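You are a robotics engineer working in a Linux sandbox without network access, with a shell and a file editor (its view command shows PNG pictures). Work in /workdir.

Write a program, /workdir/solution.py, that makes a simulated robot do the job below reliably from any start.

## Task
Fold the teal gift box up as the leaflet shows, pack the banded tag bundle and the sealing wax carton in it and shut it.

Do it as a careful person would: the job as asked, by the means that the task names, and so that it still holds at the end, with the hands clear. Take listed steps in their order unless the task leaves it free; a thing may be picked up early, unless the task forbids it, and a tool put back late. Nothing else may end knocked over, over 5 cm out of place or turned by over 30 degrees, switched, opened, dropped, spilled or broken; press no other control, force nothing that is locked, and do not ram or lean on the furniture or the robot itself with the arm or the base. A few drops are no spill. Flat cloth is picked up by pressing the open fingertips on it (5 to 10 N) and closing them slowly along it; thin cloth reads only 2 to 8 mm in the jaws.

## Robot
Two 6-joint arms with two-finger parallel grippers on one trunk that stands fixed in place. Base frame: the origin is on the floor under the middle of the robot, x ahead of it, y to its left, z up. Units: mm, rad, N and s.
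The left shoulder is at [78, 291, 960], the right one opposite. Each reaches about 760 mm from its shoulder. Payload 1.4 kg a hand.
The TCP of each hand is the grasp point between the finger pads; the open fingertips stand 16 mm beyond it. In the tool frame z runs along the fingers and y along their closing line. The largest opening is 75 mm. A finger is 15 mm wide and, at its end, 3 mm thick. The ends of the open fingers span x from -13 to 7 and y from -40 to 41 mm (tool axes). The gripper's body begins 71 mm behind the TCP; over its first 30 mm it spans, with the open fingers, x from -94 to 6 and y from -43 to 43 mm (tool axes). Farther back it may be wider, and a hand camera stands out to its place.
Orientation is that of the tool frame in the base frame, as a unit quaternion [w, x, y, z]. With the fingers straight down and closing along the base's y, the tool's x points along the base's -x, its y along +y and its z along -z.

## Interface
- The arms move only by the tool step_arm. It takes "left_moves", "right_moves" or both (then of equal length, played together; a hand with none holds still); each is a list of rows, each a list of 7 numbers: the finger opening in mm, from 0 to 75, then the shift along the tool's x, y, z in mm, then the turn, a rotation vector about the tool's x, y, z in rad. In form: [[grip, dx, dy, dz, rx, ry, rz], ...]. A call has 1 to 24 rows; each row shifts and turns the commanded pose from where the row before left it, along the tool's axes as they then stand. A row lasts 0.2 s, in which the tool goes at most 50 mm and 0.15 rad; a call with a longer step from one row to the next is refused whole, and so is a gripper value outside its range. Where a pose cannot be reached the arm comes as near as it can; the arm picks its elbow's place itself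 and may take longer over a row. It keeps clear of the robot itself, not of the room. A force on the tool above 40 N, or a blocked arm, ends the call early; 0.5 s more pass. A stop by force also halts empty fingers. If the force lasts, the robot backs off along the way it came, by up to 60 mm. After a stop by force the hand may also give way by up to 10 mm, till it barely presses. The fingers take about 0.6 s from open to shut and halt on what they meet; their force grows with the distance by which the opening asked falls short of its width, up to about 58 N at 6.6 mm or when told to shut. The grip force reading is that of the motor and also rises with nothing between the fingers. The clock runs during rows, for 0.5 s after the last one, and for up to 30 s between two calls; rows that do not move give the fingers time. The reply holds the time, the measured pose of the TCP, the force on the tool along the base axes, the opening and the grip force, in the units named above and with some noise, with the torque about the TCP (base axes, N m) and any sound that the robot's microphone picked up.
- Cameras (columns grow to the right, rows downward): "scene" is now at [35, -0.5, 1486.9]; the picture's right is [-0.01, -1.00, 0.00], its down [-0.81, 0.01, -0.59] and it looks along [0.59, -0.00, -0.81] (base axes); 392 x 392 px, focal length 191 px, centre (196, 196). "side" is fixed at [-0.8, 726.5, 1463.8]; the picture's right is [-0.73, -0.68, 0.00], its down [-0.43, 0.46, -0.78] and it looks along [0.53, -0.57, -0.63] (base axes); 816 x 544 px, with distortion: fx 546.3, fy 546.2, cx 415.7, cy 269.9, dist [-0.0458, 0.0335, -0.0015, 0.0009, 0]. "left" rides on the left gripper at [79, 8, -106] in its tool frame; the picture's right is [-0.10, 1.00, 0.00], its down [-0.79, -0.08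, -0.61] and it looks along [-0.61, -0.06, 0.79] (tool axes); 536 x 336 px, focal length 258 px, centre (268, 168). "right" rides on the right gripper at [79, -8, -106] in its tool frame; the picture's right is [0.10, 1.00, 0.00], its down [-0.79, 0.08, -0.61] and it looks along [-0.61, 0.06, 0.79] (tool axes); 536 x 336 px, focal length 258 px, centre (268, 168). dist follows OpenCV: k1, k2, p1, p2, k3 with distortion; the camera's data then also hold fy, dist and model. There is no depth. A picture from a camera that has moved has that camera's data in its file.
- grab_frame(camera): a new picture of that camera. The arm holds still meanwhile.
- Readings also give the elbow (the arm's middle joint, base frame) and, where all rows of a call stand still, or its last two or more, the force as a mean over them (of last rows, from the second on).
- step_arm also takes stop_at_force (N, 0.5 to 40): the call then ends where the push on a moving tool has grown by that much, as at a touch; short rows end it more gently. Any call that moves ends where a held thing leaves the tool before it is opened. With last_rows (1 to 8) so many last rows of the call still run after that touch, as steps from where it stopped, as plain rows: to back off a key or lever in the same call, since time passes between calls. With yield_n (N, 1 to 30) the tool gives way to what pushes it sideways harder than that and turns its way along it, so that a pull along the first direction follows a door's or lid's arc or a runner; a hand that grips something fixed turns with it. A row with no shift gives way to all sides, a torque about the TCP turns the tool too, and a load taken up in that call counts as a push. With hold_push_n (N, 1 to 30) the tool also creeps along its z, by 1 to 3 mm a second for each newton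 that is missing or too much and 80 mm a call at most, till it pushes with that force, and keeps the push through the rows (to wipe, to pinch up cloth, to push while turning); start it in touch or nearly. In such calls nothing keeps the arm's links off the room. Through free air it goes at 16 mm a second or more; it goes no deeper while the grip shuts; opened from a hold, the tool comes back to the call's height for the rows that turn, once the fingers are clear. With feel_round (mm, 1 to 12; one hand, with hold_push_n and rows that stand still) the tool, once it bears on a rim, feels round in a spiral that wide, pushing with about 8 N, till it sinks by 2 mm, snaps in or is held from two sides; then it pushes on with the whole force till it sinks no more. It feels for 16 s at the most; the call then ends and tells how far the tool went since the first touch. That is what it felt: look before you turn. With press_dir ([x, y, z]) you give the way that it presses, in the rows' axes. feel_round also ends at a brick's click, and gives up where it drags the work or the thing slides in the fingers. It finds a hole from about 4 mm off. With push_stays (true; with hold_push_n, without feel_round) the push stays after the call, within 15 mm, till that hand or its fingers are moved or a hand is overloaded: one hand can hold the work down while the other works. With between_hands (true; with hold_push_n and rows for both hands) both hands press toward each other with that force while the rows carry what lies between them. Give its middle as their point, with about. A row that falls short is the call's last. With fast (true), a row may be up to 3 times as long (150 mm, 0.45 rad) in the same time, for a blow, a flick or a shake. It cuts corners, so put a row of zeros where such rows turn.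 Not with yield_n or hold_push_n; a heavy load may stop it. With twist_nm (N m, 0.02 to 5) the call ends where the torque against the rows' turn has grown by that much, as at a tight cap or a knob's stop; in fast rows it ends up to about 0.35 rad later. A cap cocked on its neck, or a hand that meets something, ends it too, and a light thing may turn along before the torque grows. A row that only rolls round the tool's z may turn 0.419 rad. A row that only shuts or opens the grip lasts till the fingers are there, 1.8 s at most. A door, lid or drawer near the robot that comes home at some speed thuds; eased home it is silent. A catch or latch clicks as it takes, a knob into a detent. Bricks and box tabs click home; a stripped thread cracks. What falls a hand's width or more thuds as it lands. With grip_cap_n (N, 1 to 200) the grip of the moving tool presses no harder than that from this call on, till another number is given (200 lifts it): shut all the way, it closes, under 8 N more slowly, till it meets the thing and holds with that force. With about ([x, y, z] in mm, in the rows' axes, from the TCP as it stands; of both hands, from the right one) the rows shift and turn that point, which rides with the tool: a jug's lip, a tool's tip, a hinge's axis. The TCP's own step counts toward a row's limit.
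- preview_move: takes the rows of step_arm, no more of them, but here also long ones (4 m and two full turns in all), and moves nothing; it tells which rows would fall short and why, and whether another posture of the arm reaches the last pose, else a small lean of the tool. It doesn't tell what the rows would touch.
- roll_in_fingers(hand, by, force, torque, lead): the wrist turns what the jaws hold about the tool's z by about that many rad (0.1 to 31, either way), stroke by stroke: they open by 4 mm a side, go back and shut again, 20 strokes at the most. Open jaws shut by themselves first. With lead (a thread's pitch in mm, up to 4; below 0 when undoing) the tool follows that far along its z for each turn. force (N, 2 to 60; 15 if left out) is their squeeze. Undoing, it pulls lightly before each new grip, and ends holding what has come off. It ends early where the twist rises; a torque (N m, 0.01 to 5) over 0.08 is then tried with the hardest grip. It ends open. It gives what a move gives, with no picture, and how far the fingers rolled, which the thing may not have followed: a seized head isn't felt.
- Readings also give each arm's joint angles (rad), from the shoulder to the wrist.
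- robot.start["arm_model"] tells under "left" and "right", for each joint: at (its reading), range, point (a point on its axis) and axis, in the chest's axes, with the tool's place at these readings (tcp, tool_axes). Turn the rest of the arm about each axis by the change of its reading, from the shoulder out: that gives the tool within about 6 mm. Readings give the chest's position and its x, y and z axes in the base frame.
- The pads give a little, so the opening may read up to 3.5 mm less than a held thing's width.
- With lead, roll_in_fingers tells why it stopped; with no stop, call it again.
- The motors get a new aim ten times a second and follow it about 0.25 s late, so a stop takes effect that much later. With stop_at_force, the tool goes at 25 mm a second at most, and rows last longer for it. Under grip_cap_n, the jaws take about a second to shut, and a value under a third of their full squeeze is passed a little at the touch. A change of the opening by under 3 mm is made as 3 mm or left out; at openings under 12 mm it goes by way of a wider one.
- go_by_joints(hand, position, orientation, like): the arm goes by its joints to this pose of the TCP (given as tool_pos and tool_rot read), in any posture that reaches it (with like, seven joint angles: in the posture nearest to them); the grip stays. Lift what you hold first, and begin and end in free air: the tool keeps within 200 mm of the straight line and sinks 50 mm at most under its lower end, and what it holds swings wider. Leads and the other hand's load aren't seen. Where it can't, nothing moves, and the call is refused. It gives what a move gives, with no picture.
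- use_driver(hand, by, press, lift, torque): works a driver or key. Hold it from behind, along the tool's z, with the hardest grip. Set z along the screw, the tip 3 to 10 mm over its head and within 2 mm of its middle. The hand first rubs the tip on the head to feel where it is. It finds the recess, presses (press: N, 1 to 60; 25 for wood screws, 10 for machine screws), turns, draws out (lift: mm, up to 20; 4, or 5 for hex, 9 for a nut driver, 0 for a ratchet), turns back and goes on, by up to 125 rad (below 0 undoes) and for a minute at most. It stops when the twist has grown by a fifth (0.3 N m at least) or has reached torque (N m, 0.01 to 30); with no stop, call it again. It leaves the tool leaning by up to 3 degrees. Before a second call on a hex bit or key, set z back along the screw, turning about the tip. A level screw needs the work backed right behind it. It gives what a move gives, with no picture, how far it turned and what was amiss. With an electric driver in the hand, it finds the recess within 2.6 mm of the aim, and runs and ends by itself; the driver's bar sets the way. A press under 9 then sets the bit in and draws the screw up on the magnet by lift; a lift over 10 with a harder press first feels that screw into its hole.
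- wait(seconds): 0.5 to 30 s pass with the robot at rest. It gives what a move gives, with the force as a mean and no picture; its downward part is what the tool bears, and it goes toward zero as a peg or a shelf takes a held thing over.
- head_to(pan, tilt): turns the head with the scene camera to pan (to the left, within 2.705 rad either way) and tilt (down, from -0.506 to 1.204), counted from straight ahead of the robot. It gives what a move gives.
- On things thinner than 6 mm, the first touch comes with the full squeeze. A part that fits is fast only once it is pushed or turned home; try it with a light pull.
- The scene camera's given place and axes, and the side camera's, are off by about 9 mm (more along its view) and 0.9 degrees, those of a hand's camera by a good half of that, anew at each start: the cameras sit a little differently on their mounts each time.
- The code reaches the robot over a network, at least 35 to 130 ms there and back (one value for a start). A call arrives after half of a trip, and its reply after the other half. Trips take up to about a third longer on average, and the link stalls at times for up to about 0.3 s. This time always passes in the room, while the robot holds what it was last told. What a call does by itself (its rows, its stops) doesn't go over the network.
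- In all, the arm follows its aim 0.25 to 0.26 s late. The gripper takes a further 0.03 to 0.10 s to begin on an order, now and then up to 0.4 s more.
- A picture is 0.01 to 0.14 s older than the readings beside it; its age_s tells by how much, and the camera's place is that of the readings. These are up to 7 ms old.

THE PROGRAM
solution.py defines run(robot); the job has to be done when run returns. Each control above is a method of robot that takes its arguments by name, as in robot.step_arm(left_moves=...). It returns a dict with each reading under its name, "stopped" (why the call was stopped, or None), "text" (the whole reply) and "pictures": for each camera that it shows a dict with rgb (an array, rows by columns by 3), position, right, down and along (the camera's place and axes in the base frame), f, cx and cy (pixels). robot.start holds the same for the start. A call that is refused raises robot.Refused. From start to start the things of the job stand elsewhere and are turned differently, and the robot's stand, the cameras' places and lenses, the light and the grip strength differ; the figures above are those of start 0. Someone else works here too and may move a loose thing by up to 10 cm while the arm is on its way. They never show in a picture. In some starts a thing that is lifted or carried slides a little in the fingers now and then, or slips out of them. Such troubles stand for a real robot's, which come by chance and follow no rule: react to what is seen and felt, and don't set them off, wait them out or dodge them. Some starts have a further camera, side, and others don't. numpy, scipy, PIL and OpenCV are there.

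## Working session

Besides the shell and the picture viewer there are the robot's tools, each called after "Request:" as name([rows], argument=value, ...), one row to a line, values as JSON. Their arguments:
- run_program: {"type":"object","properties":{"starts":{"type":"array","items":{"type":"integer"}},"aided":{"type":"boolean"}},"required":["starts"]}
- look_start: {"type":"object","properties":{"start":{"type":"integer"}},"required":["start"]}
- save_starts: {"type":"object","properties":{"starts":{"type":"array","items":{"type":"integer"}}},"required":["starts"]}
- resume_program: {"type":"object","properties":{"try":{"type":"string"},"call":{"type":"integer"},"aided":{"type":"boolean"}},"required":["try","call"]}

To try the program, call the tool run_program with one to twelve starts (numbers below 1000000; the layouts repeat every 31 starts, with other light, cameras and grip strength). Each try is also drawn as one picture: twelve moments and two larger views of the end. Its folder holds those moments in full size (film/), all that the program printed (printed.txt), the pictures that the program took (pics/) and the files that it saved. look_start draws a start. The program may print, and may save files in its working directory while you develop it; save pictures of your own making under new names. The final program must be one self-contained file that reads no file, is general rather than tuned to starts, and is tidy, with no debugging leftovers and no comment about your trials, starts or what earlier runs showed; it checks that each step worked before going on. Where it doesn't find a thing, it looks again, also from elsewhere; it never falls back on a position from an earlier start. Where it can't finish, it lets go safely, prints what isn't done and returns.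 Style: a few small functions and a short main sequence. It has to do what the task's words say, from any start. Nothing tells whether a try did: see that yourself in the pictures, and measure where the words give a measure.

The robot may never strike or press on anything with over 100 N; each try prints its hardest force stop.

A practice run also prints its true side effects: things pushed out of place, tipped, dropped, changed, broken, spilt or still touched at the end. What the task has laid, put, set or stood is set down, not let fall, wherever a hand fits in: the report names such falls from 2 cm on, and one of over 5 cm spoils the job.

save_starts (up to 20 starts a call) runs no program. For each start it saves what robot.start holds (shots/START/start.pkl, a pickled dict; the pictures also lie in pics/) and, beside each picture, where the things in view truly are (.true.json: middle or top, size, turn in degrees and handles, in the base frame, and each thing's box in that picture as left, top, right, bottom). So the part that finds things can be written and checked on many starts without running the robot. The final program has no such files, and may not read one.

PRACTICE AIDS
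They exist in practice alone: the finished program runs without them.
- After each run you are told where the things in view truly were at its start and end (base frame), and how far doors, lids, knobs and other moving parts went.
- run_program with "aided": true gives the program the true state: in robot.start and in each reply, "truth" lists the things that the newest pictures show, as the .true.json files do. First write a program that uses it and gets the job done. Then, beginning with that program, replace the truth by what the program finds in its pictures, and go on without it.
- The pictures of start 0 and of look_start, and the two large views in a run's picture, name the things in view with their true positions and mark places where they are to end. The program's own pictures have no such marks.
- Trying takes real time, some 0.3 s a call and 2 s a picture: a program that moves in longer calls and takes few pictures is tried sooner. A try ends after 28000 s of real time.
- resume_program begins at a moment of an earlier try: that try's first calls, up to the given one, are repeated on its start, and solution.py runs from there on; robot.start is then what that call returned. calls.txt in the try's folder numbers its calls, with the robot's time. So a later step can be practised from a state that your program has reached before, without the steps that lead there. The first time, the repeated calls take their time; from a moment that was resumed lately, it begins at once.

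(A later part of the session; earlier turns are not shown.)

```bash
cd /workdir; wc -l src/*.py; cat src/a_geo.py src/b_box.py
```

```text
   198 src/a_geo.py
    89 src/b_box.py
   336 src/c_see.py
   287 src/d_move.py
    99 src/e_find.py
   286 src/f_plan.py
   224 src/g_fold.py
   194 src/h_front.py
   194 src/i_pack.py
   164 src/j_shut.py
    84 src/k_main.py
  2155 total
"""Fold the teal mailer box, pack the tag bundle and the wax carton in it, and shut it.

Lengths are in mm, angles in degrees unless they are joint angles or rotation vectors.
The box's frame lies on the table under the middle of its base: u (x) runs from the near
side to the far side, v (y) from the front wall to the lid, z up.
"""
from contextlib import suppress
from functools import lru_cache
from itertools import product

import cv2
import numpy as np
from numpy.linalg import inv, norm
from scipy.ndimage import binary_opening, distance_transform_edt, gaussian_filter, map_coordinates, maximum_filter

LEFT, RIGHT = 'left', 'right'
HANDS = (LEFT, RIGHT)
OTHER = {LEFT: RIGHT, RIGHT: LEFT}
TABLE = 750.


class Trouble(Exception):
    """A step that could not be done."""


# ---------------------------------------------------------------- geometry

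def vec(*a):
    return np.array(a, float)


def rot(v):
    return cv2.Rodrigues(np.array(v, float))[0]


def rotvec(R):
    return cv2.Rodrigues(np.ascontiguousarray(R))[0].ravel()


def sin(a):
    return np.sin(np.radians(a))


def cos(a):
    return np.cos(np.radians(a))


def spin(angles, axis):
    """Turns by any array of angles (rad) about one axis."""
    K, a = np.cross(np.eye(3), axis), np.asarray(angles)[..., None, None]
    return np.eye(3) + np.sin(a) * K + (1 - np.cos(a)) * (K @ K)


def pose(p=(0, 0, 0), R=np.eye(3)):
    T = np.zeros((*R.shape[:-2], 4, 4))
    T[..., :3, :3], T[..., :3, 3], T[..., 3, 3] = R, p, 1
    return T


def nudge(six):
    return pose(six[:3], rot(six[3:]))


def flat_pose(x, y, yaw, z=TABLE):
    return pose(np.stack(np.broadcast_arrays(x, y, z), -1), spin(np.radians(yaw), (0, 0, 1)))


def apply(T, points):
    points = np.asarray(points, float)
    if points.ndim == 1:
        return T[..., :3, :3] @ points + T[..., :3, 3]
    return points @ T[..., :3, :3].swapaxes(-1, -2) + T[..., None, :3, 3]


def leaning(lean, toward):
    """The turn that swings downward fingers by `lean` toward the heading `toward`."""
    return rot(np.radians(lean) * vec(sin(toward), -cos(toward), 0))


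def hand_axes(closing, lean=0, toward=0, pitch=0):
    """Fingers down with the tool's y along the heading `closing`, pitched about that line, then leant."""
    down = rot((0, 0, np.radians(closing - 90))) @ np.diag([-1., 1, -1])
    return leaning(lean, toward) @ down @ rot((0, np.radians(pitch), 0))


# ---------------------------------------------------------------- the arms

TIP = 16.
FINGERTIPS = (0, 0, TIP)
STICTION = vec(4, 10, 8, 6, 6, 5) / 1000        # rad by which each joint trails its aim
STIFFNESS = vec(80, 80, 80, 10, 10, 10)         # N m per rad
LOW = vec(-2.583, -1.536, .035, -1.536, .035, -2.059)
HIGH = vec(3.019, 2.059, 3.054, 1.536, 3.107, 2.059)
SIDE = {LEFT: 1, RIGHT: -1}
SHOULDER = {h: vec(60, 300 * SIDE[h], 960) for h in HANDS}
LINKS = np.array([(20, 0, 0), (0, 0, 264), (-60, 0, 245), (0, 0, 73.9), (0, 0, 0), (44, 0, 166.4)])


def chain(hand, q):
    """The place and axis of each joint, and the tool's pose. Like all that follows, it takes many postures at once."""
    axes = np.array([(0, 0, -SIDE[hand]), (0, 1, 0), (0, 1, 0), (0, 1, 0), (-SIDE[hand], 0, 0), (0, 0, -SIDE[hand])], float)
    p, R, places, lines = SHOULDER[hand] + 0 * q[..., :3], np.eye(3), [], []
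    for j, (axis, link) in enumerate(zip(axes, LINKS)):
        R = R @ spin(q[..., j] - np.pi / 2 * (j == 4), axis)
        places.append(p)
        lines.append(R @ axis)
        p = p + R @ link
    return np.stack(places, -2), np.stack(lines, -2), pose(p, R)


def forward(hand, q):
    return chain(hand, q)[2]


def backward(hand, T):
    """The joint angles for a pose of the tool."""
    wx, wy, wz = np.moveaxis(apply(T, -LINKS[5]) - SHOULDER[hand], -1, 0)
    heading = np.arctan2(wy, wx)
    M = np.moveaxis(spin(-heading, (0, 0, 1)) @ T[..., :3, :3], (-2, -1), (0, 1))
    pitch = np.arctan2(M[0, 2], M[2, 2]) % (2 * np.pi)
    x, z = np.hypot(wx, wy) - 20 - 73.9 * np.sin(pitch), wz - 73.9 * np.cos(pitch)
    upper, fore = 264, np.hypot(60, 245)
    bend = np.arccos(np.clip((x * x + z * z - upper ** 2 - fore ** 2) / (2 * upper * fore), -1, 1))
    shoulder = np.arctan2(x, z) - np.arctan2(fore * np.sin(bend), upper + fore * np.cos(bend))
    elbow = bend + np.arctan2(60, 245)
    return np.stack([-SIDE[hand] * heading, shoulder, elbow, pitch - shoulder - elbow,
                     np.pi / 2 + SIDE[hand] * np.arcsin(np.clip(M[1, 2], -1, 1)), -SIDE[hand] * np.arctan2(M[1, 0], M[1, 1])], -1)


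def joint_room(q):
    """How far (rad) the joints are from their stops and the arm from being stretched out."""
    return np.minimum(np.minimum(q - LOW, HIGH - q).min(-1), (q[..., 2] - .5) / 2)


def turned(T, vectors):
    return (T[..., :3, :3] @ np.asarray(vectors, float)[..., None])[..., 0]


def pushing(hand, q, point, force):
    """The joint angles to ask for so that a point of the tool, staying where it is at q, pushes with that force."""
    places, lines, T = chain(hand, q)
    levers = (turned(T, point) + T[..., :3, 3])[..., None, :] - places
    return q + (np.cross(lines, levers) * force[..., None, :]).sum(-1) / 1000 / STIFFNESS


def weight_torques(hand, q):
    """Roughly what the arm's weight asks of its joints (N m)."""
    places, lines, T = chain(hand, q)
    middles = np.stack([(places[..., 1, :] + places[..., 2, :]) / 2, (places[..., 2, :] + places[..., 3, :]) / 2,
                        places[..., 4, :], apply(T, (-44, 0, -71))], -2)
    borne = np.triu(np.tile(vec(1.2, 1, .5, .7) * .00981, (3, 1)))
    return -np.cross(lines[..., 1:4, :], borne @ middles - borne.sum(1)[:, None] * places[..., 1:4, :])[..., 2]


@lru_cache(None)
def hand_balls(opening, coarse=False):
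    """Balls (x, y, z, radius) in the tool's frame that fill the hand and its camera."""
    balls = [(x, y, -86, 17) for x in (-79, -56, -33, -10) for y in (-28, 0, 28)] + [(x, y, -79, 8) for x in (-86, -2) for y in (-35, 35)]
    balls += [(-44, 0, z, 33) for z in (-115, -140, -166)] + [(x, 0, -115, 9) for x in range(0, 80, 15)] + [(88, 0, -117, 22)]
    slices = ((14, -7, 3), (8, -12, 4), (0, -18, 5), (-10, -25, 7), (-22, -33, 10), (-35, -42, 16), (-48, -52, 20), (-62, -60, 20))
    for z, rear, thick in slices[::2] if coarse else slices:
        r = thick / 2 + .5
        for x, side in product(np.linspace(rear + r, 7.5 - r, 2 if coarse else max(2, int((7 - rear) / max(thick, 6)) + 1)), (-1, 1)):
            balls.append((x, side * (opening + thick) / 2, z, r))
    return np.array(balls, float)


def with_radii(points, radii):
    return np.concatenate([points, np.broadcast_to(radii, points.shape[:-1])[..., None]], -1)


def moved(T, balls):
    return with_radii(apply(T, balls[:, :3]), balls[:, 3])


def arm_balls(hand, q, opening, coarse=True):
    """Balls in the base frame that fill the whole arm: 7 for the upper arm, 9 for forearm and wrist, then the hand."""
    places, lines, T = chain(hand, q)
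    _, shoulder, elbow, wrist, yaw, _ = np.moveaxis(places, -2, 0)
    along, across = (wrist - elbow) / np.hypot(60, 245), lines[..., 2, :]
    bent = elbow + 36 * along + 50 * np.cross(along, across)
    links = [a + (b - a) * t for a, b in ((shoulder, elbow), (bent, wrist)) for t in np.linspace(0, 1, 7)]
    links = np.stack([*links, wrist, yaw + 40 * np.cross(yaw - wrist, across) / 73.9], -2)
    return np.concatenate([with_radii(links, [37] * 14 + [42, 36]), moved(T, hand_balls(round(opening), coarse))], -2)


def gap(a, b):
    """The least distance between two sets of balls."""
    squares = (a[..., :3] ** 2).sum(-1)[..., None] + (b[..., :3] ** 2).sum(-1)[..., None, :] - 2 * a[..., :3] @ b[..., :3].swapaxes(-1, -2)
    return (np.sqrt(abs(squares)) - a[..., :, None, 3] - b[..., None, :, 3]).min((-1, -2))


def body_room(hand, balls):
    """By how much an arm keeps more than the needed distance from the robot's platform and from itself."""
    x, y, z, r = np.moveaxis(balls[..., 14:, :], -1, 0)
    platform = norm(np.maximum([x - 156, abs(y) - 412, abs(z - 826) - 34], 0), axis=0) - r
    foot, hand_part = np.array([(*SHOULDER[hand][:2], z, 45) for z in (880, 920, 960)]), balls[..., 16:, :]
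    return np.minimum(platform.min(-1) - 22, np.minimum(gap(hand_part, balls[..., :7, :]), gap(hand_part, foot)) - 20)


# ---------------------------------------------------------------- the blank

HALF = 1.4          # half the card's thickness
SET = .55           # the share of a fold that a crease keeps


def mirrored(outline):
    return [(-u, v) for u, v in outline][::-1]


def make_panels():
    """For each panel: its parent, a point of its crease, the crease's direction and its outline, all lying flat."""
    def both(half):
        return half + mirrored(half)
    panels = {'base': (None, None, None, both([(94, -86.6), (94, 86.6)])),
              'front': ('base', (0, -86.6), (-1, 0), both([(95, -137.6), (95, -86.6)])),
              'top': ('front', (0, -137.6), (-1, 0), both([(91.5, -144.3), (91.5, -137.6)])),
              'inner': ('top', (0, -144.3), (-1, 0), both([(88, -192), (91, -144.3)])),
              'back': ('base', (0, 86.6), (1, 0), both([(94, 86.6), (94, 137.6)])),
              'lid': ('back', (0, 137.6), (1, 0), both([(89.6, 137.6), (89.6, 300.6)])),
              'flap': ('lid', (0, 300.6), (1, 0), both([(85, 300.6), (73, 343)]))}
    ear = [(98, 83.3), (143.3, 83.3), (143.3, 121), (133.5, 141.3), (98, 141.3)]
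    wing = [(89.6, 144), (101, 148), (113, 159), (124, 175), (132.5, 192), (132.5, 277), (89.6, 294)]
    for side, s, put in (('far', 1, list), ('near', -1, mirrored)):
        panels[side] = ('base', (94 * s, 0), (0, -s), put([(94, -83.3), (145.2, -83.3), (145.2, 83.3), (94, 83.3)]))
        panels[side + ' front ear'] = (side, (0, -83.3), (-1, 0), put([(u, -v) for u, v in ear][::-1]))
        panels[side + ' back ear'] = (side, (0, 83.3), (1, 0), put(ear))
        panels[side + ' wing'] = ('lid', (89.6 * s, 0), (0, -s), put(wing))
        panels[side + ' tab'] = ('inner', (0, -192), (-1, 0), put([(35, -195), (66, -195), (67.5, -192), (33.5, -192)]))
    return panels


PANELS = make_panels()
CREASES = [name for name in PANELS if name != 'base' and 'tab' not in name]


def panel_frames(angles):
    """For each panel the pose that takes its flat outline (at z = 0) to its place in the box's frame."""
    frames = {'base': pose((0, 0, HALF))}
    for name, (parent, point, axis, _) in PANELS.items():
        if parent:
            R, p = rot(np.radians(angles.get(name, 0)) * vec(*axis, 0)), vec(*point, 0)
            frames[name] = frames[parent] @ pose(p - R @ p, R)
    return frames


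def lineage(name):
    return [] if name == 'base' else [name] + lineage(PANELS[name][0])


def raised(points, z=0.):
    return np.c_[np.asarray(points, float)[:, :2], np.full(len(points), z)]


def edge_lines(outline):
    corners = np.array(outline, float)
    runs = np.roll(corners, -1, 0) - corners
    normals = np.c_[runs[:, 1], -runs[:, 0]] / norm(runs, axis=1)[:, None]
    return normals.T, (corners * normals).sum(1)


EDGES = {name: edge_lines(panel[3]) for name, panel in PANELS.items()}


def rim_samples(outline, step=5):
    """Points (u, v) along an outline, each with the outline's direction there and whether the card is cut there."""
    corners, samples = np.array(outline, float), []
    for a, b in zip(corners, np.roll(corners, -1, 0)):
        n, run = int(round(norm(b - a) / step)), (b - a) / norm(b - a)
        for point in a + (b - a) * (np.arange(n)[:, None] + .5) / n:
            beside = point + (run[1], -run[0])
            samples.append((*point, *run, not any((beside @ normals < levels).all() for normals, levels in EDGES.values())))
    return np.array(samples)


RIMS = {name: rim_samples(panel[3]) for name, panel in PANELS.items()}


def panel_gap(balls, frames, name):
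    """The distance between some balls and a panel, in the box's frame."""
    local, (normals, levels) = (balls[..., :3] - frames[name][:3, 3]) @ frames[name][:3, :3], EDGES[name]
    beside = np.maximum((local[..., :2] @ normals - levels).max(-1), 0)
    return (np.hypot(beside, np.maximum(abs(local[..., 2]) - HALF, 0)) - balls[..., 3]).min(-1)


def box_gap(balls, frames, skip=()):
    return np.min([panel_gap(balls, frames, name) for name in ('base', *CREASES) if name not in skip], 0)
```

```bash
cd /workdir; cat src/d_move.py src/f_plan.py
```

```text
# ---------------------------------------------------------------- moving

APART = 45          # mm that the arms keep between them


class Aim:
    """A point of the tool at a place, with the tool's axes, its opening and the force it pushes with.

    `pace` is in mm a row. `grip` is the opening to ask for where the jaws are to press on something.
    """

    def __init__(self, place, axes, opening, point=FINGERTIPS, push=(0, 0, 0), pace=40, grip=None):
        self.place, self.axes, self.opening, self.grip = vec(*place), axes, opening, grip
        self.point, self.push, self.pace = vec(*point), vec(*push), pace

    def tool(self):
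        return pose(self.place - self.axes @ self.point, self.axes)

    def order(self):
        return self.opening if self.grip is None else self.grip

    def balls(self, coarse=False):
        return moved(self.tool(), hand_balls(round(self.opening), coarse))

    def but(self, **changes):
        return Aim(**{**vars(self), **changes})

    def shifted(self, *by):
        return self.but(place=self.place + by)

    def eased(self, *by):
        """The same without a push, and perhaps shifted."""
        return self.but(place=self.place + (by or 0), push=(0, 0, 0), pace=30)

    def seen_from(self, frame):
        return self.but(place=apply(frame, self.place), axes=frame[:3, :3] @ self.axes, push=frame[:3, :3] @ self.push)


def still(aim, rows):
    """Keeps an aim up for some rows, stirring a little against the joints' friction."""
    return [aim.shifted(0, 0, .3 * (i % 2)) for i in range(rows)]


def landing(aim):
    """Comes down on a spot without a push, which would lead the soft arm astray in the air, and presses only then."""
    touch = aim.eased(0, 0, -3).but(pace=5)
    return [aim.eased(0, 0, 9), touch, touch.shifted(0, 0, -.3), aim.but(push=aim.push * min(1, 5 / norm(aim.push))), aim]


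class Arm:
    """Turns wanted joint angles into rows, allowing for the joints' friction and give."""

    def __init__(self, hand):
        self.hand, self.slack, self.bias = hand, np.zeros(6), np.zeros(6)

    def read(self, reply):
        w, *axis = vec(*reply[self.hand + '_tool_rot'])
        turn = 2 * np.arctan2(norm(axis), w) * vec(*axis) / max(norm(axis), 1e-9)
        self.measured = pose(reply[self.hand + '_tool_pos'], rot(turn))
        self.q, self.width = backward(self.hand, self.measured), reply[self.hand + '_gripper_width']

    def start_afresh(self, lost=True):
        """After a stop the robot's commanded pose is known only roughly, till the next rest in free air."""
        self.wanted, self.command, self.push, self.lost = self.q, self.measured, np.zeros(3), lost

    def bearable(self, q, point, push):
        """As much of a push as the arm can keep up between calls without counting as blocked."""
        lead = forward(self.hand, pushing(self.hand, q, point, push)) - forward(self.hand, q)
        return push * min(1, 82 / max(norm(lead[:3, 3]), 1))

    def command_for(self, q, point, push):
        self.slack = np.clip(self.slack + (q - self.wanted) / .002, -1, 1)
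        self.wanted, self.push = q, push
        return forward(self.hand, pushing(self.hand, q, point, push) + STICTION * self.slack + self.bias)

    def rows_needed(self, command, speed):
        D = inv(self.command) @ command
        return int(max(norm(D[:3, 3]) / 49, norm(rotvec(D[:3, :3])) / .148) / speed) + 1

    def rows_to(self, command, count):
        rows = []
        for left in range(count, 0, -1):
            D = inv(self.command) @ command
            row = np.r_[np.round(D[:3, 3] / left, 1), np.round(rotvec(D[:3, :3]) / left, 3)]
            self.command = self.command @ nudge(row)
            rows.append([float(self.opening), *map(float, row)])
        return rows


class Rig:
    """The robot, with what is known of it and of the box."""

    def __init__(self, robot):
        self.robot, self.arms, self.heard, self.table = robot, {h: Arm(h) for h in HANDS}, '', None
        pictures = robot.start['pictures']
        self.take(robot.start)
        for arm in self.arms.values():
            arm.start_afresh(False)
            arm.opening = 75
        self.given_mounts = {h: inv(self.arms[h].measured) @ camera_pose(pictures[h]) for h in HANDS}
        self.belief = Belief({h: find_mount(pictures[h], h) for h in HANDS})

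    def take(self, reply):
        self.reply = reply
        for arm in self.arms.values():
            arm.read(reply)

    def tool(self, hand):
        return self.belief.tool(hand, self.arms[hand].q)

    def aimed(self, hand):
        return self.belief.tool(hand, self.arms[hand].wanted)

    def send(self, rows, options):
        """Runs rows; tells whether all were done."""
        total = len(next(iter(rows.values())))
        for i in range(0, total, 24):
            self.take(self.robot.step_arm(**{h + '_moves': r[i:i + 24] for h, r in rows.items()}, **options))
            self.heard += str(self.reply.get('heard') or '')
            short = [h for h in rows if self.reply['stopped'] or any(key.startswith(h + ' hand') for key in self.reply)]
            if short:
                for h in short if i + 24 >= total else rows:
                    self.arms[h].start_afresh()
                return False
        return True

    def play(self, path, **options):
        """Runs a list of {hand: (joints, opening, point, push)}; tells whether all of it was done."""
        rows = {h: [] for h in path[0]}
        for i, moment in enumerate(path):
            pause, commands = i == len(path) - 1 or max(map(len, rows.values())) > 20, {}
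            for h, (q, opening, point, push) in moment.items():
                arm = self.arms[h]
                arm.opening = np.clip(opening, 0, 75)
                commands[h] = arm.command_for(q, point, arm.bearable(q, point, push) if pause else push)
            count = max(self.arms[h].rows_needed(commands[h], 2 if options.get('fast') else 1) for h in rows)
            rows = {h: rows[h] + self.arms[h].rows_to(commands[h], count) for h in rows}
            if pause:
                if not self.send(rows, options):
                    return False
                rows = {h: [] for h in rows}
        return True

    def go(self, ways, frame=None, **options):
        """Takes each hand straight through its list of aims, both in step. Aims are in the box's frame unless another is given."""
        frame = self.belief.box() if frame is None else frame
        now, path = {h: (self.aimed(h), self.arms[h].push) for h in ways}, []
        for aims in zip(*ways.values()):
            legs, count = {}, 1
            for h, aim in zip(ways, aims):
                aim, (T, push) = aim.seen_from(frame), now[h]
                start, turn = apply(T, aim.point), rotvec(aim.axes @ T[:3, :3].T)
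                count = max(count, norm(aim.place - start) / aim.pace, norm(aim.tool()[:3, 3] - T[:3, 3]) / 40,
                            norm(turn) / min(.12, aim.pace / 250), norm(aim.push - push) / 6)
                legs[h], now[h] = (aim, start, T[:3, :3], turn, push), (aim.tool(), aim.push)
            for t in np.linspace(0, 1, int(np.ceil(count - 1e-3)) + 1)[1:]:
                path.append({h: (self.belief.joints(h, aim.but(place=start + t * (aim.place - start), axes=rot(t * turn) @ R).tool()),
                                 aim.order(), aim.point, push + t * (aim.push - push))
                             for h, (aim, start, R, turn, push) in legs.items()})
        return self.play(path, **options)

    def outer_share(self, hand, aim):
        """What share of a downward push is borne by the finger that does not hold the aim's point."""
        across = turned(self.tool(hand), -2 * aim.point * (0, 1, 0)) / 1000
        force, torque = (vec(*self.reply[hand + key]) for key in ('_wrist_force', '_wrist_torque'))
        full = np.cross(across, (0, 0, max(force[2], 10)))
        return .5 + torque @ full / (full @ full)

    def off_aim(self, hand, aim):
        """By how much the hand's point lies beyond an aim, in the box's frame."""
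        return apply(inv(self.belief.box()) @ self.tool(hand), aim.point) - aim.place

    def settle(self, hand):
        """Learns from a rest in free air by how much the arm misses its aim."""
        arm = self.arms[hand]
        if arm.lost or abs(arm.wanted - arm.q).max() > .025:
            arm.wanted, arm.command, arm.lost = arm.q, arm.measured @ inv(forward(hand, arm.wanted)) @ arm.command, False
        arm.bias = np.clip(arm.bias + .5 * (arm.wanted - arm.q), -.012, .012)

    def reachable_above(self, hand, T, height):
        """Joint angles with the fingertips above those of T, leant outward as far as the wrist needs."""
        tips = apply(T, FINGERTIPS)
        tips[2] = max(tips[2], TABLE + height)
        out = tips - SHOULDER[hand]
        heading, best = np.degrees(np.arctan2(out[1], out[0])), None
        for lean in (*range(0, 61, 5), *range(-5, -31, -5)):
            q = self.belief.joints(hand, Aim(tips, leaning(lean, heading) @ T[:3, :3], 0).tool())
            if best is None or joint_room(q) > joint_room(best):
                best = q
            if joint_room(q) > .06:
                break
        return best

    def between(self, hand, start, goal):
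        """Joint angles from one posture to another, never lower than the line between both ends."""
        ends = [apply(forward(hand, q), FINGERTIPS) for q in (start, goal)]
        way = []
        for t in np.linspace(0, 1, int(max(abs(goal - start).max() / .2, norm(ends[1] - ends[0]) / 50)) + 2)[1:]:
            q = start + t * (goal - start)
            T = forward(hand, q)
            sunk = (1 - t) * ends[0][2] + t * ends[1][2] - apply(T, FINGERTIPS)[2]
            higher = backward(hand, pose((0, 0, sunk)) @ T)
            way.append(higher if sunk > 1 and joint_room(higher) > .02 else q)
        return way

    def commanded_balls(self, hand):
        arm = self.arms[hand]
        return arm_balls(hand, backward(hand, arm.command), arm.opening)

    def route(self, hand, goal, opening):
        """A way to those joint angles that keeps clear of the robot, the other arm and the box."""
        start, other = self.arms[hand].wanted, self.commanded_balls(OTHER[hand])
        frames, to_box, best = panel_frames(self.belief.angles()), inv(self.belief.box()), (-np.inf, None)

        def room(q):
            balls, own = arm_balls(hand, q, opening), moved(to_box @ self.belief.tool(hand, q), hand_balls(round(opening), True))
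            return min(body_room(hand, balls), gap(balls, other) - APART, box_gap(own, frames) - 8)

        def aside(q, swing, up):
            return self.reachable_above(hand, pose((0, 0, up)) @ self.belief.tool(hand, q - vec(swing, 0, 0, 0, 0, 0)), 0)

        enough = min(room(start), room(goal), 0) - 1
        for swing, up in ((0, 0), (.25, 0), (0, 80), (.5, 40), (.25, 150), (.8, 100), (.5, 220)):
            stops = [start, aside(start, swing, up), aside(goal, swing, up), goal] if swing or up else [start, goal]
            way = [q for a, b in zip(stops, stops[1:]) for q in self.between(hand, a, b)]
            least = min(map(room, way))
            if least > best[0] and min(map(joint_room, way)) > -.02:
                best = (least, way)
            if best[0] > enough:
                break
        return best[1] or [goal]

    def rise(self, hand, height):
        """Lifts a hand straight up if its fingertips are lower than that."""
        if apply(self.aimed(hand), FINGERTIPS)[2] < TABLE + height - 3:
            T = self.belief.tool(hand, self.reachable_above(hand, self.aimed(hand), height))
            self.go({hand: [Aim(apply(T, FINGERTIPS), T[:3, :3], self.arms[hand].opening)]}, pose())

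    def travel(self, hand, aim, height=80, frame=None, gently=False):
        """Takes a hand over the top of the box to rest above an aim."""
        frame = self.belief.box() if frame is None else frame
        goal = self.reachable_above(hand, frame @ aim.tool(), height)
        self.belief.new_posture(hand)
        for _ in range(3):
            self.rise(hand, min(height, 80))
            way = self.route(hand, goal, aim.opening)
            if self.play([{hand: (q, aim.order(), FINGERTIPS, np.zeros(3))} for q in way + way[-1:]], fast=not gently):
                return self.settle(hand)
            self.rise(hand, 130)
        raise Trouble(f'the {hand} arm cannot get through')

    def park(self, *hands):
        for h in hands:
            out = 50 if h == LEFT else -35
            aim = Aim(SHOULDER[h] + (290 * cos(out), 290 * sin(out), -20), hand_axes(90 + out, 20, out), 75)
            if norm(self.aimed(h)[:3, 3] - aim.tool()[:3, 3]) > 30:
                self.travel(h, aim, 190, pose())

    def picture(self, camera):
        picture = dict(self.robot.grab_frame(camera=camera)['pictures'][camera], name=camera)
        if camera in HANDS:
            picture['joints'] = backward(camera, camera_pose(picture) @ inv(self.given_mounts[camera]))
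        picture['arms'] = {h: (arm.q, arm.width) for h, arm in self.arms.items()}
        return self.prepared(picture)

    def prepared(self, picture):
        """Adds to a picture how teal each pixel is, with nan where the robot's own arms may be."""
        hidden, to_camera = np.zeros(picture['rgb'].shape[:2], np.uint8), inv(self.belief.camera(picture))
        for h, (q, width) in picture['arms'].items():
            balls = moved(to_camera @ self.belief.tool(h, q) @ inv(forward(h, q)), arm_balls(h, q, width, False))
            for ball in balls[balls[:, 2] > 50 + balls[:, 3]]:
                radius = (ball[3] + (1.5 if h == picture['name'] else 8)) * picture['f'] * norm(ball[:3]) / ball[2] ** 2
                cv2.circle(hidden, tuple(int(v) for v in project(picture, ball[:3])), int(radius) + 1, 1, -1)
        if picture['name'] in HANDS:
            hidden[int(project(picture, apply(inv(self.belief.mounts[picture['name']]), (8, 0, -63)))[1]):] = 1
        else:
            platform = apply(to_camera, [(x, y, 860) for x, y in ((160, 416), (160, -416), (0, -416), (0, 416))])
            cv2.fillConvexPoly(hidden, project(picture, platform).astype(np.int32), 1)
        picture['teal'], picture['blue'] = tealness(picture['rgb'])
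        picture['teal'][hidden > 0] = np.nan
        return picture

    def look(self, camera, picture=None):
        """Updates the belief from one picture; tells whether the box was seen as believed."""
        return self.belief.see(picture or self.picture(camera), min(apply(self.tool(h), FINGERTIPS)[2] for h in HANDS) > TABLE + 45)


# ---------------------------------------------------------------- choosing how to do a thing

PITCHES, FLIPS = (range(-30, 31, 10), .002), ((0, 1), 0)
BULK = 26           # so many of a hand's balls belong to its body and camera


class Move:
    """The ways in which a hand could do one thing, perhaps while the other makes the move `holder`.

    build(**option) gives the aims, stage by stage, from 'above' to 'free'. Each choice is a pair: its values
< truncated lines 300-301 >
...end. A way's score is the arm's room to its limits (rad) less the costs.
    """

    def __init__(self, rig, hand, build, touches=(), folds=(), holder=None, **choices):
        self.rig, self.hand, self.build, self.holder = rig, hand, build, holder
        self.options = [dict(zip(choices, values)) for values in product(*[values for values, _ in choices.values()])]
        built = [build(**option) for option in self.options]
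        self.tools, self.points, self.pushes, balls = (
            np.array([[get(aims[-1]) for aims in stages.values()] for stages in built])
            for get in (Aim.tool, lambda aim: aim.point, lambda aim: aim.push, lambda aim: aim.balls(True)))
        clear = (balls[:, :, :BULK, 2] - balls[:, :, :BULK, 3]).min((1, 2))
        for k, stage in enumerate(built[0]):
            frames = panel_frames({**rig.belief.angles(), **dict(folds).get(stage, {})})
            clear = np.min([clear, box_gap(balls[:, k, :BULK], frames) - 4, box_gap(balls[:, k, BULK:], frames, touches)], 0)
        self.costs = .012 * np.maximum(6 - clear, 0) + [sum(norm(option[key]) * choices[key][1] for key in option) for option in self.options]

    def asked(self, boxes):
        """The joint angles at the end of each stage, and those to ask for there."""
        q = self.rig.belief.joints(self.hand, boxes @ self.tools)
        return q, pushing(self.hand, q, self.points, turned(boxes, self.pushes))

    def scores(self, places):
        """For each place of the box, the score of each option."""
        hand, boxes = self.hand, flat_pose(*places.T)[:, None, None]
        (q, asked), tools = self.asked(boxes), boxes @ self.tools
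        tips = turned(tools, self.points) + tools[..., :3, 3]
        pin, other = map(self.rig.table.inside, (tips, tips - turned(tools, self.points * (0, 2, 0))))
        borne = np.where(self.pushes[..., 2] < -7, np.minimum(pin, abs(other + 14) - 14) / 200 + .01, 1)
        room = np.min([joint_room(q), joint_room(asked), borne], 0).min(-1)
        far = np.maximum(norm((tips - SHOULDER[hand])[..., :2], axis=-1).max(-1) - 420, 0)
        costs = self.costs + .0002 * far + .004 * abs(q[..., 0, :] - self.rig.arms[hand].q).max(-1)
        hopeful = (room > -.05) & (costs < .3)
        room[hopeful] = np.minimum(room[hopeful], .05 + body_room(hand, arm_balls(hand, asked[hopeful], 75)).min(-1) / 200)
        return np.minimum(room, .14) - 4 * np.maximum(.04 - room, 0) - costs

    def spaces(self, place, numbers, stages=slice(None)):
        """The balls that the arm fills in the course of some options."""
        asked = self.asked(flat_pose(*place))[1][numbers][:, stages]
        return arm_balls(self.hand, asked, 60)[:, :, 7:].reshape(len(numbers), -1, 4).astype(np.float32)

    def ways(self, places, tries=3):
        """For each place the best score, the option that has it, and the holder's option that keeps clear of that."""
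        if not self.holder:
            return [(own.max(), own.argmax(), None) for own in self.scores(places)]
        found = []
        for place, own, other in zip(places, self.scores(places), self.holder.scores(places)):
            mine, theirs = np.argsort(-own)[:tries], np.argsort(-other)[:60]
            near = np.maximum(APART + 12 - gap(self.spaces(place, mine)[:, None], self.holder.spaces(place, theirs, [0, -2])), 0)
            both = .8 * np.minimum.outer(own[mine], other[theirs]) + .2 * np.maximum.outer(own[mine], other[theirs]) - .004 * near
            i, k = divmod(both.argmax(), len(theirs))
            found.append((both.max(), mine[i], theirs[k]))
        return found

    def fitness(self, places):
        return vec(*[way[0] for way in self.ways(places)])

    def choose(self):
        self.score, own, other = self.ways(self.rig.belief.place[None], 10)[0]
        self.settle_on(own)
        if self.holder:
            self.holder.settle_on(other)

    def settle_on(self, number):
        self.number, self.option, self.space = number, self.options[number], self.spaces(self.rig.belief.place, [number])[0]

    def rebuild(self):
        self.aims = self.build(**self.option)

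    def do(self, *stages, brace=0, meanwhile='hold', **options):
        """Runs some stages. The holder meets that share of their sideways push, and may go through a stage of its own."""
        ways = {self.hand: [aim for stage in stages for aim in self.aims[stage]]}
        if brace:
            holds = self.holder.aims[meanwhile][-(meanwhile == 'hold'):]
            ways[self.holder.hand] = [hold.but(push=hold.push - brace * aim.push * (1, 1, 0))
                                      for aim, hold in zip(ways[self.hand], holds + holds[-1:] * len(ways[self.hand]))]
        return self.rig.go(ways, **options)

    def come(self):
        """Brings the hand above its work; tells whether it had far to go."""
        self.rebuild()
        rig, above = self.rig, self.aims['above'][0]
        far = rig.arms[self.hand].lost or abs(rig.belief.joints(self.hand, rig.belief.box() @ above.tool()) - rig.arms[self.hand].q).max() > .3
        if far:
            rig.travel(self.hand, above)
        return far

    def take_hold(self):
        if 'grip' in self.aims:
            self.do('above', 'down', grip_cap_n=200)
            self.do('grip', grip_cap_n=32)
            if not 1 < self.rig.arms[self.hand].width + 3.5 < 14:
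                self.let_go()
                return False
            return self.do('hold')
        return self.do('above', 'down', 'hold')

    def let_go(self):
        return self.do('free', grip_cap_n=200) or self.do('free')

    def lag(self, stage):
        """How far the hand is from the end of a stage."""
        return norm(self.rig.off_aim(self.hand, self.aims[stage][-1]))

    def begin(self, choose=True):
        """Brings the hand above its work and the holder into touch, and makes the aims from a fresh look."""
        holder = self.holder
        for _ in range(4):
            if choose:
                self.choose()
            if gap(self.rig.commanded_balls(OTHER[self.hand]), self.space) < APART + 4:
                self.rig.park(OTHER[self.hand])
            if self.come() or holder:
                self.do('above', grip_cap_n=200)
                if not sight(self.rig, self.hand, 2, 1):
                    continue
            if holder:
                holder.come()
                if not (holder.take_hold() and sight(self.rig, self.hand, 2, 1)):
                    continue
                holder.landed = self.rig.off_aim(holder.hand, holder.aims['hold'][-1])
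            return self.rebuild()
        raise Trouble('the hands do not get to the box')


def across(origin, heading, along, pitch, flip):
    """A maker of aims for jaws that close along x, which runs from `origin` toward `heading`.

    `tilt` swings the fingertips toward +x. `finger` is -1 or 1 for the tip on that side, 0 for the middle.
    """
    frame, s, corner = flat_pose(*origin, heading, 0), -1 if flip else 1, 7.5 * abs(sin(pitch))

    def at(x, z, tilt, width, finger=0, push=(0, 0), pace=40, grip=None):
        return Aim((x - corner * sin(tilt), along, z + corner * cos(tilt)), hand_axes(180 * flip, tilt, 0, pitch * s), width,
                   (0, finger * s * width / 2, TIP), (push[0], 0, push[1]), pace, grip).seen_from(frame)
    return at


def stroke(at, *lines):
    """Aims for the lower one of two leaning fingers, three from each line to the next.

    A line holds the fingertip's place (ahead and up), the hand's tilt, its opening, and its push ahead and down.
    """
    return [at(x, z, tilt, width, -1, (ahead, -down), grip=width * (width > 14))
            for a, b in zip(lines, lines[1:]) for x, z, tilt, width, ahead, down in np.linspace(a, b, 4)[1:]]


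def touching(frames, name, spot, axes, width=0, point=FINGERTIPS, drop=0):
    """The aim at which a finger just touches a panel's outer face near a spot, and the way out from there."""
    back = np.maximum(-frames[name][:3, 2], (-1, -1, 1e-6))
    back /= norm(back)
    place = apply(frames[name], (*spot, 0))
    place[2] = max(place[2] - drop, 5)
    aim = Aim(place + 50 * back, axes, width, point)
    balls, out = aim.balls()[hand_balls(round(width))[:, 1] * point[1] >= 0], 50.
    for _ in range(25):
        free = panel_gap(balls, frames, name)
        if free < .2 or out < -15:
            break
        out, balls = out - free, balls - free * np.r_[back, 0]
    return aim.but(place=place + out * back), back


def bearing(rig, hand, u, v):
    """The heading from a shoulder to a spot, in the box's frame."""
    x, y, _ = apply(inv(rig.belief.box()), SHOULDER[hand])
    return np.degrees(np.arctan2(v - y, u - x))


def view_move(rig, hand, u, v, height, roll):
    heading = bearing(rig, hand, u, v)

    def build(lean, nearer):
        return dict(above=[Aim((u - nearer * cos(heading), v - nearer * sin(heading), height), hand_axes(heading + 90 + roll, lean, heading), 75)])
    return Move(rig, hand, build, lean=(range(0, 46, 5), .001), nearer=((0, -40, 40, 80, 120), .0004))


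def press_move(rig, hand, spots, force, folds=()):
    """Shut fingers press on one of the spots, which are given best first."""
    def build(spot, roll, lean, toward):
        aim = Aim((*spots[spot], 4), hand_axes(heading + 90 + roll, lean, heading + toward), 0, push=(0, 0, -force))
        return dict(above=[aim.eased(0, 0, 72)], down=landing(aim)[:3], hold=landing(aim)[3:], free=[aim.eased(0, 0, 1), aim.eased(0, 0, 72)])
    heading = bearing(rig, hand, *spots[0])
    return Move(rig, hand, build, ('base',) if abs(spots[0][1]) < 80 else ('base', 'back', 'lid'), dict.fromkeys(('down', 'hold'), dict(folds)),
                spot=(range(len(spots)), .002), roll=((-80, -40, 0, 40, 80), 0), lean=((5, 20, 35, 48), .0006), toward=((-35, 0, 35), 0))


def pinch_move(rig, hand, force, alongs, tilts=(), sides=(1, -1)):
    """The jaws take a side wall and press it down. With tilts for the hand to choose from, they set it upright."""
    def build(side, along, pitch, flip, tilt):
        at, angle = across((94 * side, 0), 90 - 90 * side, along * side, pitch, flip), rig.belief.angles()[SIDES[side]]
        x, tilt = 25 * cos(angle), tilt if tilts else (angle - 90) / 2
        shut, loose = at(0 if tilts else x, 25, tilt, 3, grip=0), at(x + .25 * max(tilt, 0), 25, tilt, 40, pace=25)
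        return dict(above=[loose.shifted(0, 0, 50)], down=[loose], grip=still(shut, 6), hold=[shut.but(push=(0, 0, -force))],
                    free=[shut, loose, loose, loose.eased(0, 0, 50)])
    return Move(rig, hand, build, tuple(SIDES.values()), side=(sides, 0), along=alongs, pitch=PITCHES, flip=FLIPS,
                tilt=(tilts or (0,), .004))


# ---------------------------------------------------------------- moving the box to where the arms reach

SIDES = {1: 'far', -1: 'near'}


def standing(rig):
    return [side for side, name in SIDES.items() if rig.belief.angles()[name] > 60]


def table_room(rig, places):
    """By how much (mm) the box would have more room at each place than it needs from other things and the table's edge."""
    frames, boxes = panel_frames(rig.belief.angles()), flat_pose(*places.T)
    shadow = [apply(frames[name], raised(rim[::4])) for name, rim in RIMS.items()]
    if rig.belief.angles()['front'] < 75:
        shadow.append(raised([(u, -190) for u in (-60, 0, 60)] + [(150, v) for v in (-130, -65, 0, 65, 130)]))
    inside = rig.table.inside(apply(boxes, raised([(-94, -87), (-94, 87), (0, 220)]))) + (15, 15, -35)
    return np.minimum(rig.table.room(apply(boxes, np.vstack(shadow))).min(1) - 12, inside.min(1))


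def make_room(rig, needs, wishes=list, enough=.08):
    """Moves the box if the needed moves are hard where it lies, to where they, and the wished ones, are easier. Tells whether it did."""
    here = rig.belief.place.copy()
    room = table_room(rig, here[None])[0]
    if room > -6 and min(move.fitness(here[None])[0] for move in needs) > enough:
        return False
    shifts = product(range(-120, 121, 30), range(-200, 201, 40), range(-54, 55, 18) if standing(rig) else (0,))
    shifts = np.array(sorted(shifts, key=norm))
    fits = [table_room(rig, here + t * shifts) > min(room - 2, 0) * (t < 1) for t in (.33, .67, 1)]
    shifts = shifts[np.all(fits, 0) | ~shifts.any(1)]
    effort = abs(shifts) @ (.00005, .00005, .00015)
    effort[0] = .01 * max(-room - 6, 0) - .015
    effort += np.maximum(abs((here + shifts)[:, 1:] - (160, 5)) - (200, 42), 0) @ (.0005, .002)       # not far to the side, nor much turned
    promise = np.min([move.scores(here + shifts).max(1) for move in needs], 0) - effort
    best = np.unique(np.r_[0, np.argsort(-promise)[:30]])
    places = here + shifts[best]
    value = np.min([move.fitness(places) for move in needs], 0) - effort[best]
    for move in wishes():
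        value += .2 * np.clip(move.fitness(places), -.05, .1)
    movers = ([pinch_move(rig, hand, 0, ((0, -35, 35), .0003), sides=standing(rig)) for hand in HANDS] if standing(rig) else
              [press_move(rig, LEFT, [(0, 40), (-40, 40), (40, 40)], 7.5)])
    carried = np.hstack([mover.scores(places) for mover in movers])
    carried = np.minimum(carried, carried[0])
    value[1:] += np.minimum(carried[1:].max(1), 0)
    if value.argmax():
        which, number = divmod(carried[value.argmax()].argmax(), len(movers[0].options))
        movers[which].settle_on(number)
        rig.park(OTHER[movers[which].hand])
        for _ in range(3):
            shift_box(rig, movers[which], places[value.argmax()])
            if norm((rig.belief.place - places[value.argmax()])[:2]) < 22:
                break
    return value.argmax() > 0


def shift_box(rig, mover, goal):
    """Slides the box over the table, by a side wall or under a pressing finger."""
    belief, hand = rig.belief, mover.hand
    mover.begin(choose=False)
    if not mover.take_hold():
        return
    start, hold, before = belief.place.copy(), mover.aims['hold'][-1], rig.tool(hand)
    held = hold.place + rig.off_aim(hand, hold)
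    toward = np.r_[(goal - start)[:2], 0] / norm((goal - start)[:2] + 1e-6)
    carried = 1 if 'grip' in mover.aims else .69        # card under a pressing finger lags behind
    goal = start + (goal - start) / carried * (1, 1, 'grip' in mover.aims)
    drag = -.6 * hold.push[2] * toward
    way = [hold.seen_from(flat_pose(*(start + t * (goal - start)))) for t in (.05, .25, .5, .75, 1)]
    rig.go({hand: [aim.but(push=aim.push + drag, pace=18) for aim in way] + way[-1:]}, pose())
    D = rig.tool(hand) @ inv(before)
    belief.place[2] += np.degrees(np.arctan2(D[1, 0] - D[0, 1], D[0, 0] + D[1, 1])) * ('grip' in mover.aims)
    belief.place[:2] += carried * (apply(rig.tool(hand), hold.point) - apply(belief.box(), held))[:2]
    mover.let_go()
    if 'grip' in mover.aims:
        belief.expect(SIDES[mover.option['side']], 80, 3)
    sight(rig, hand, 8 / carried, 4 / carried)
```

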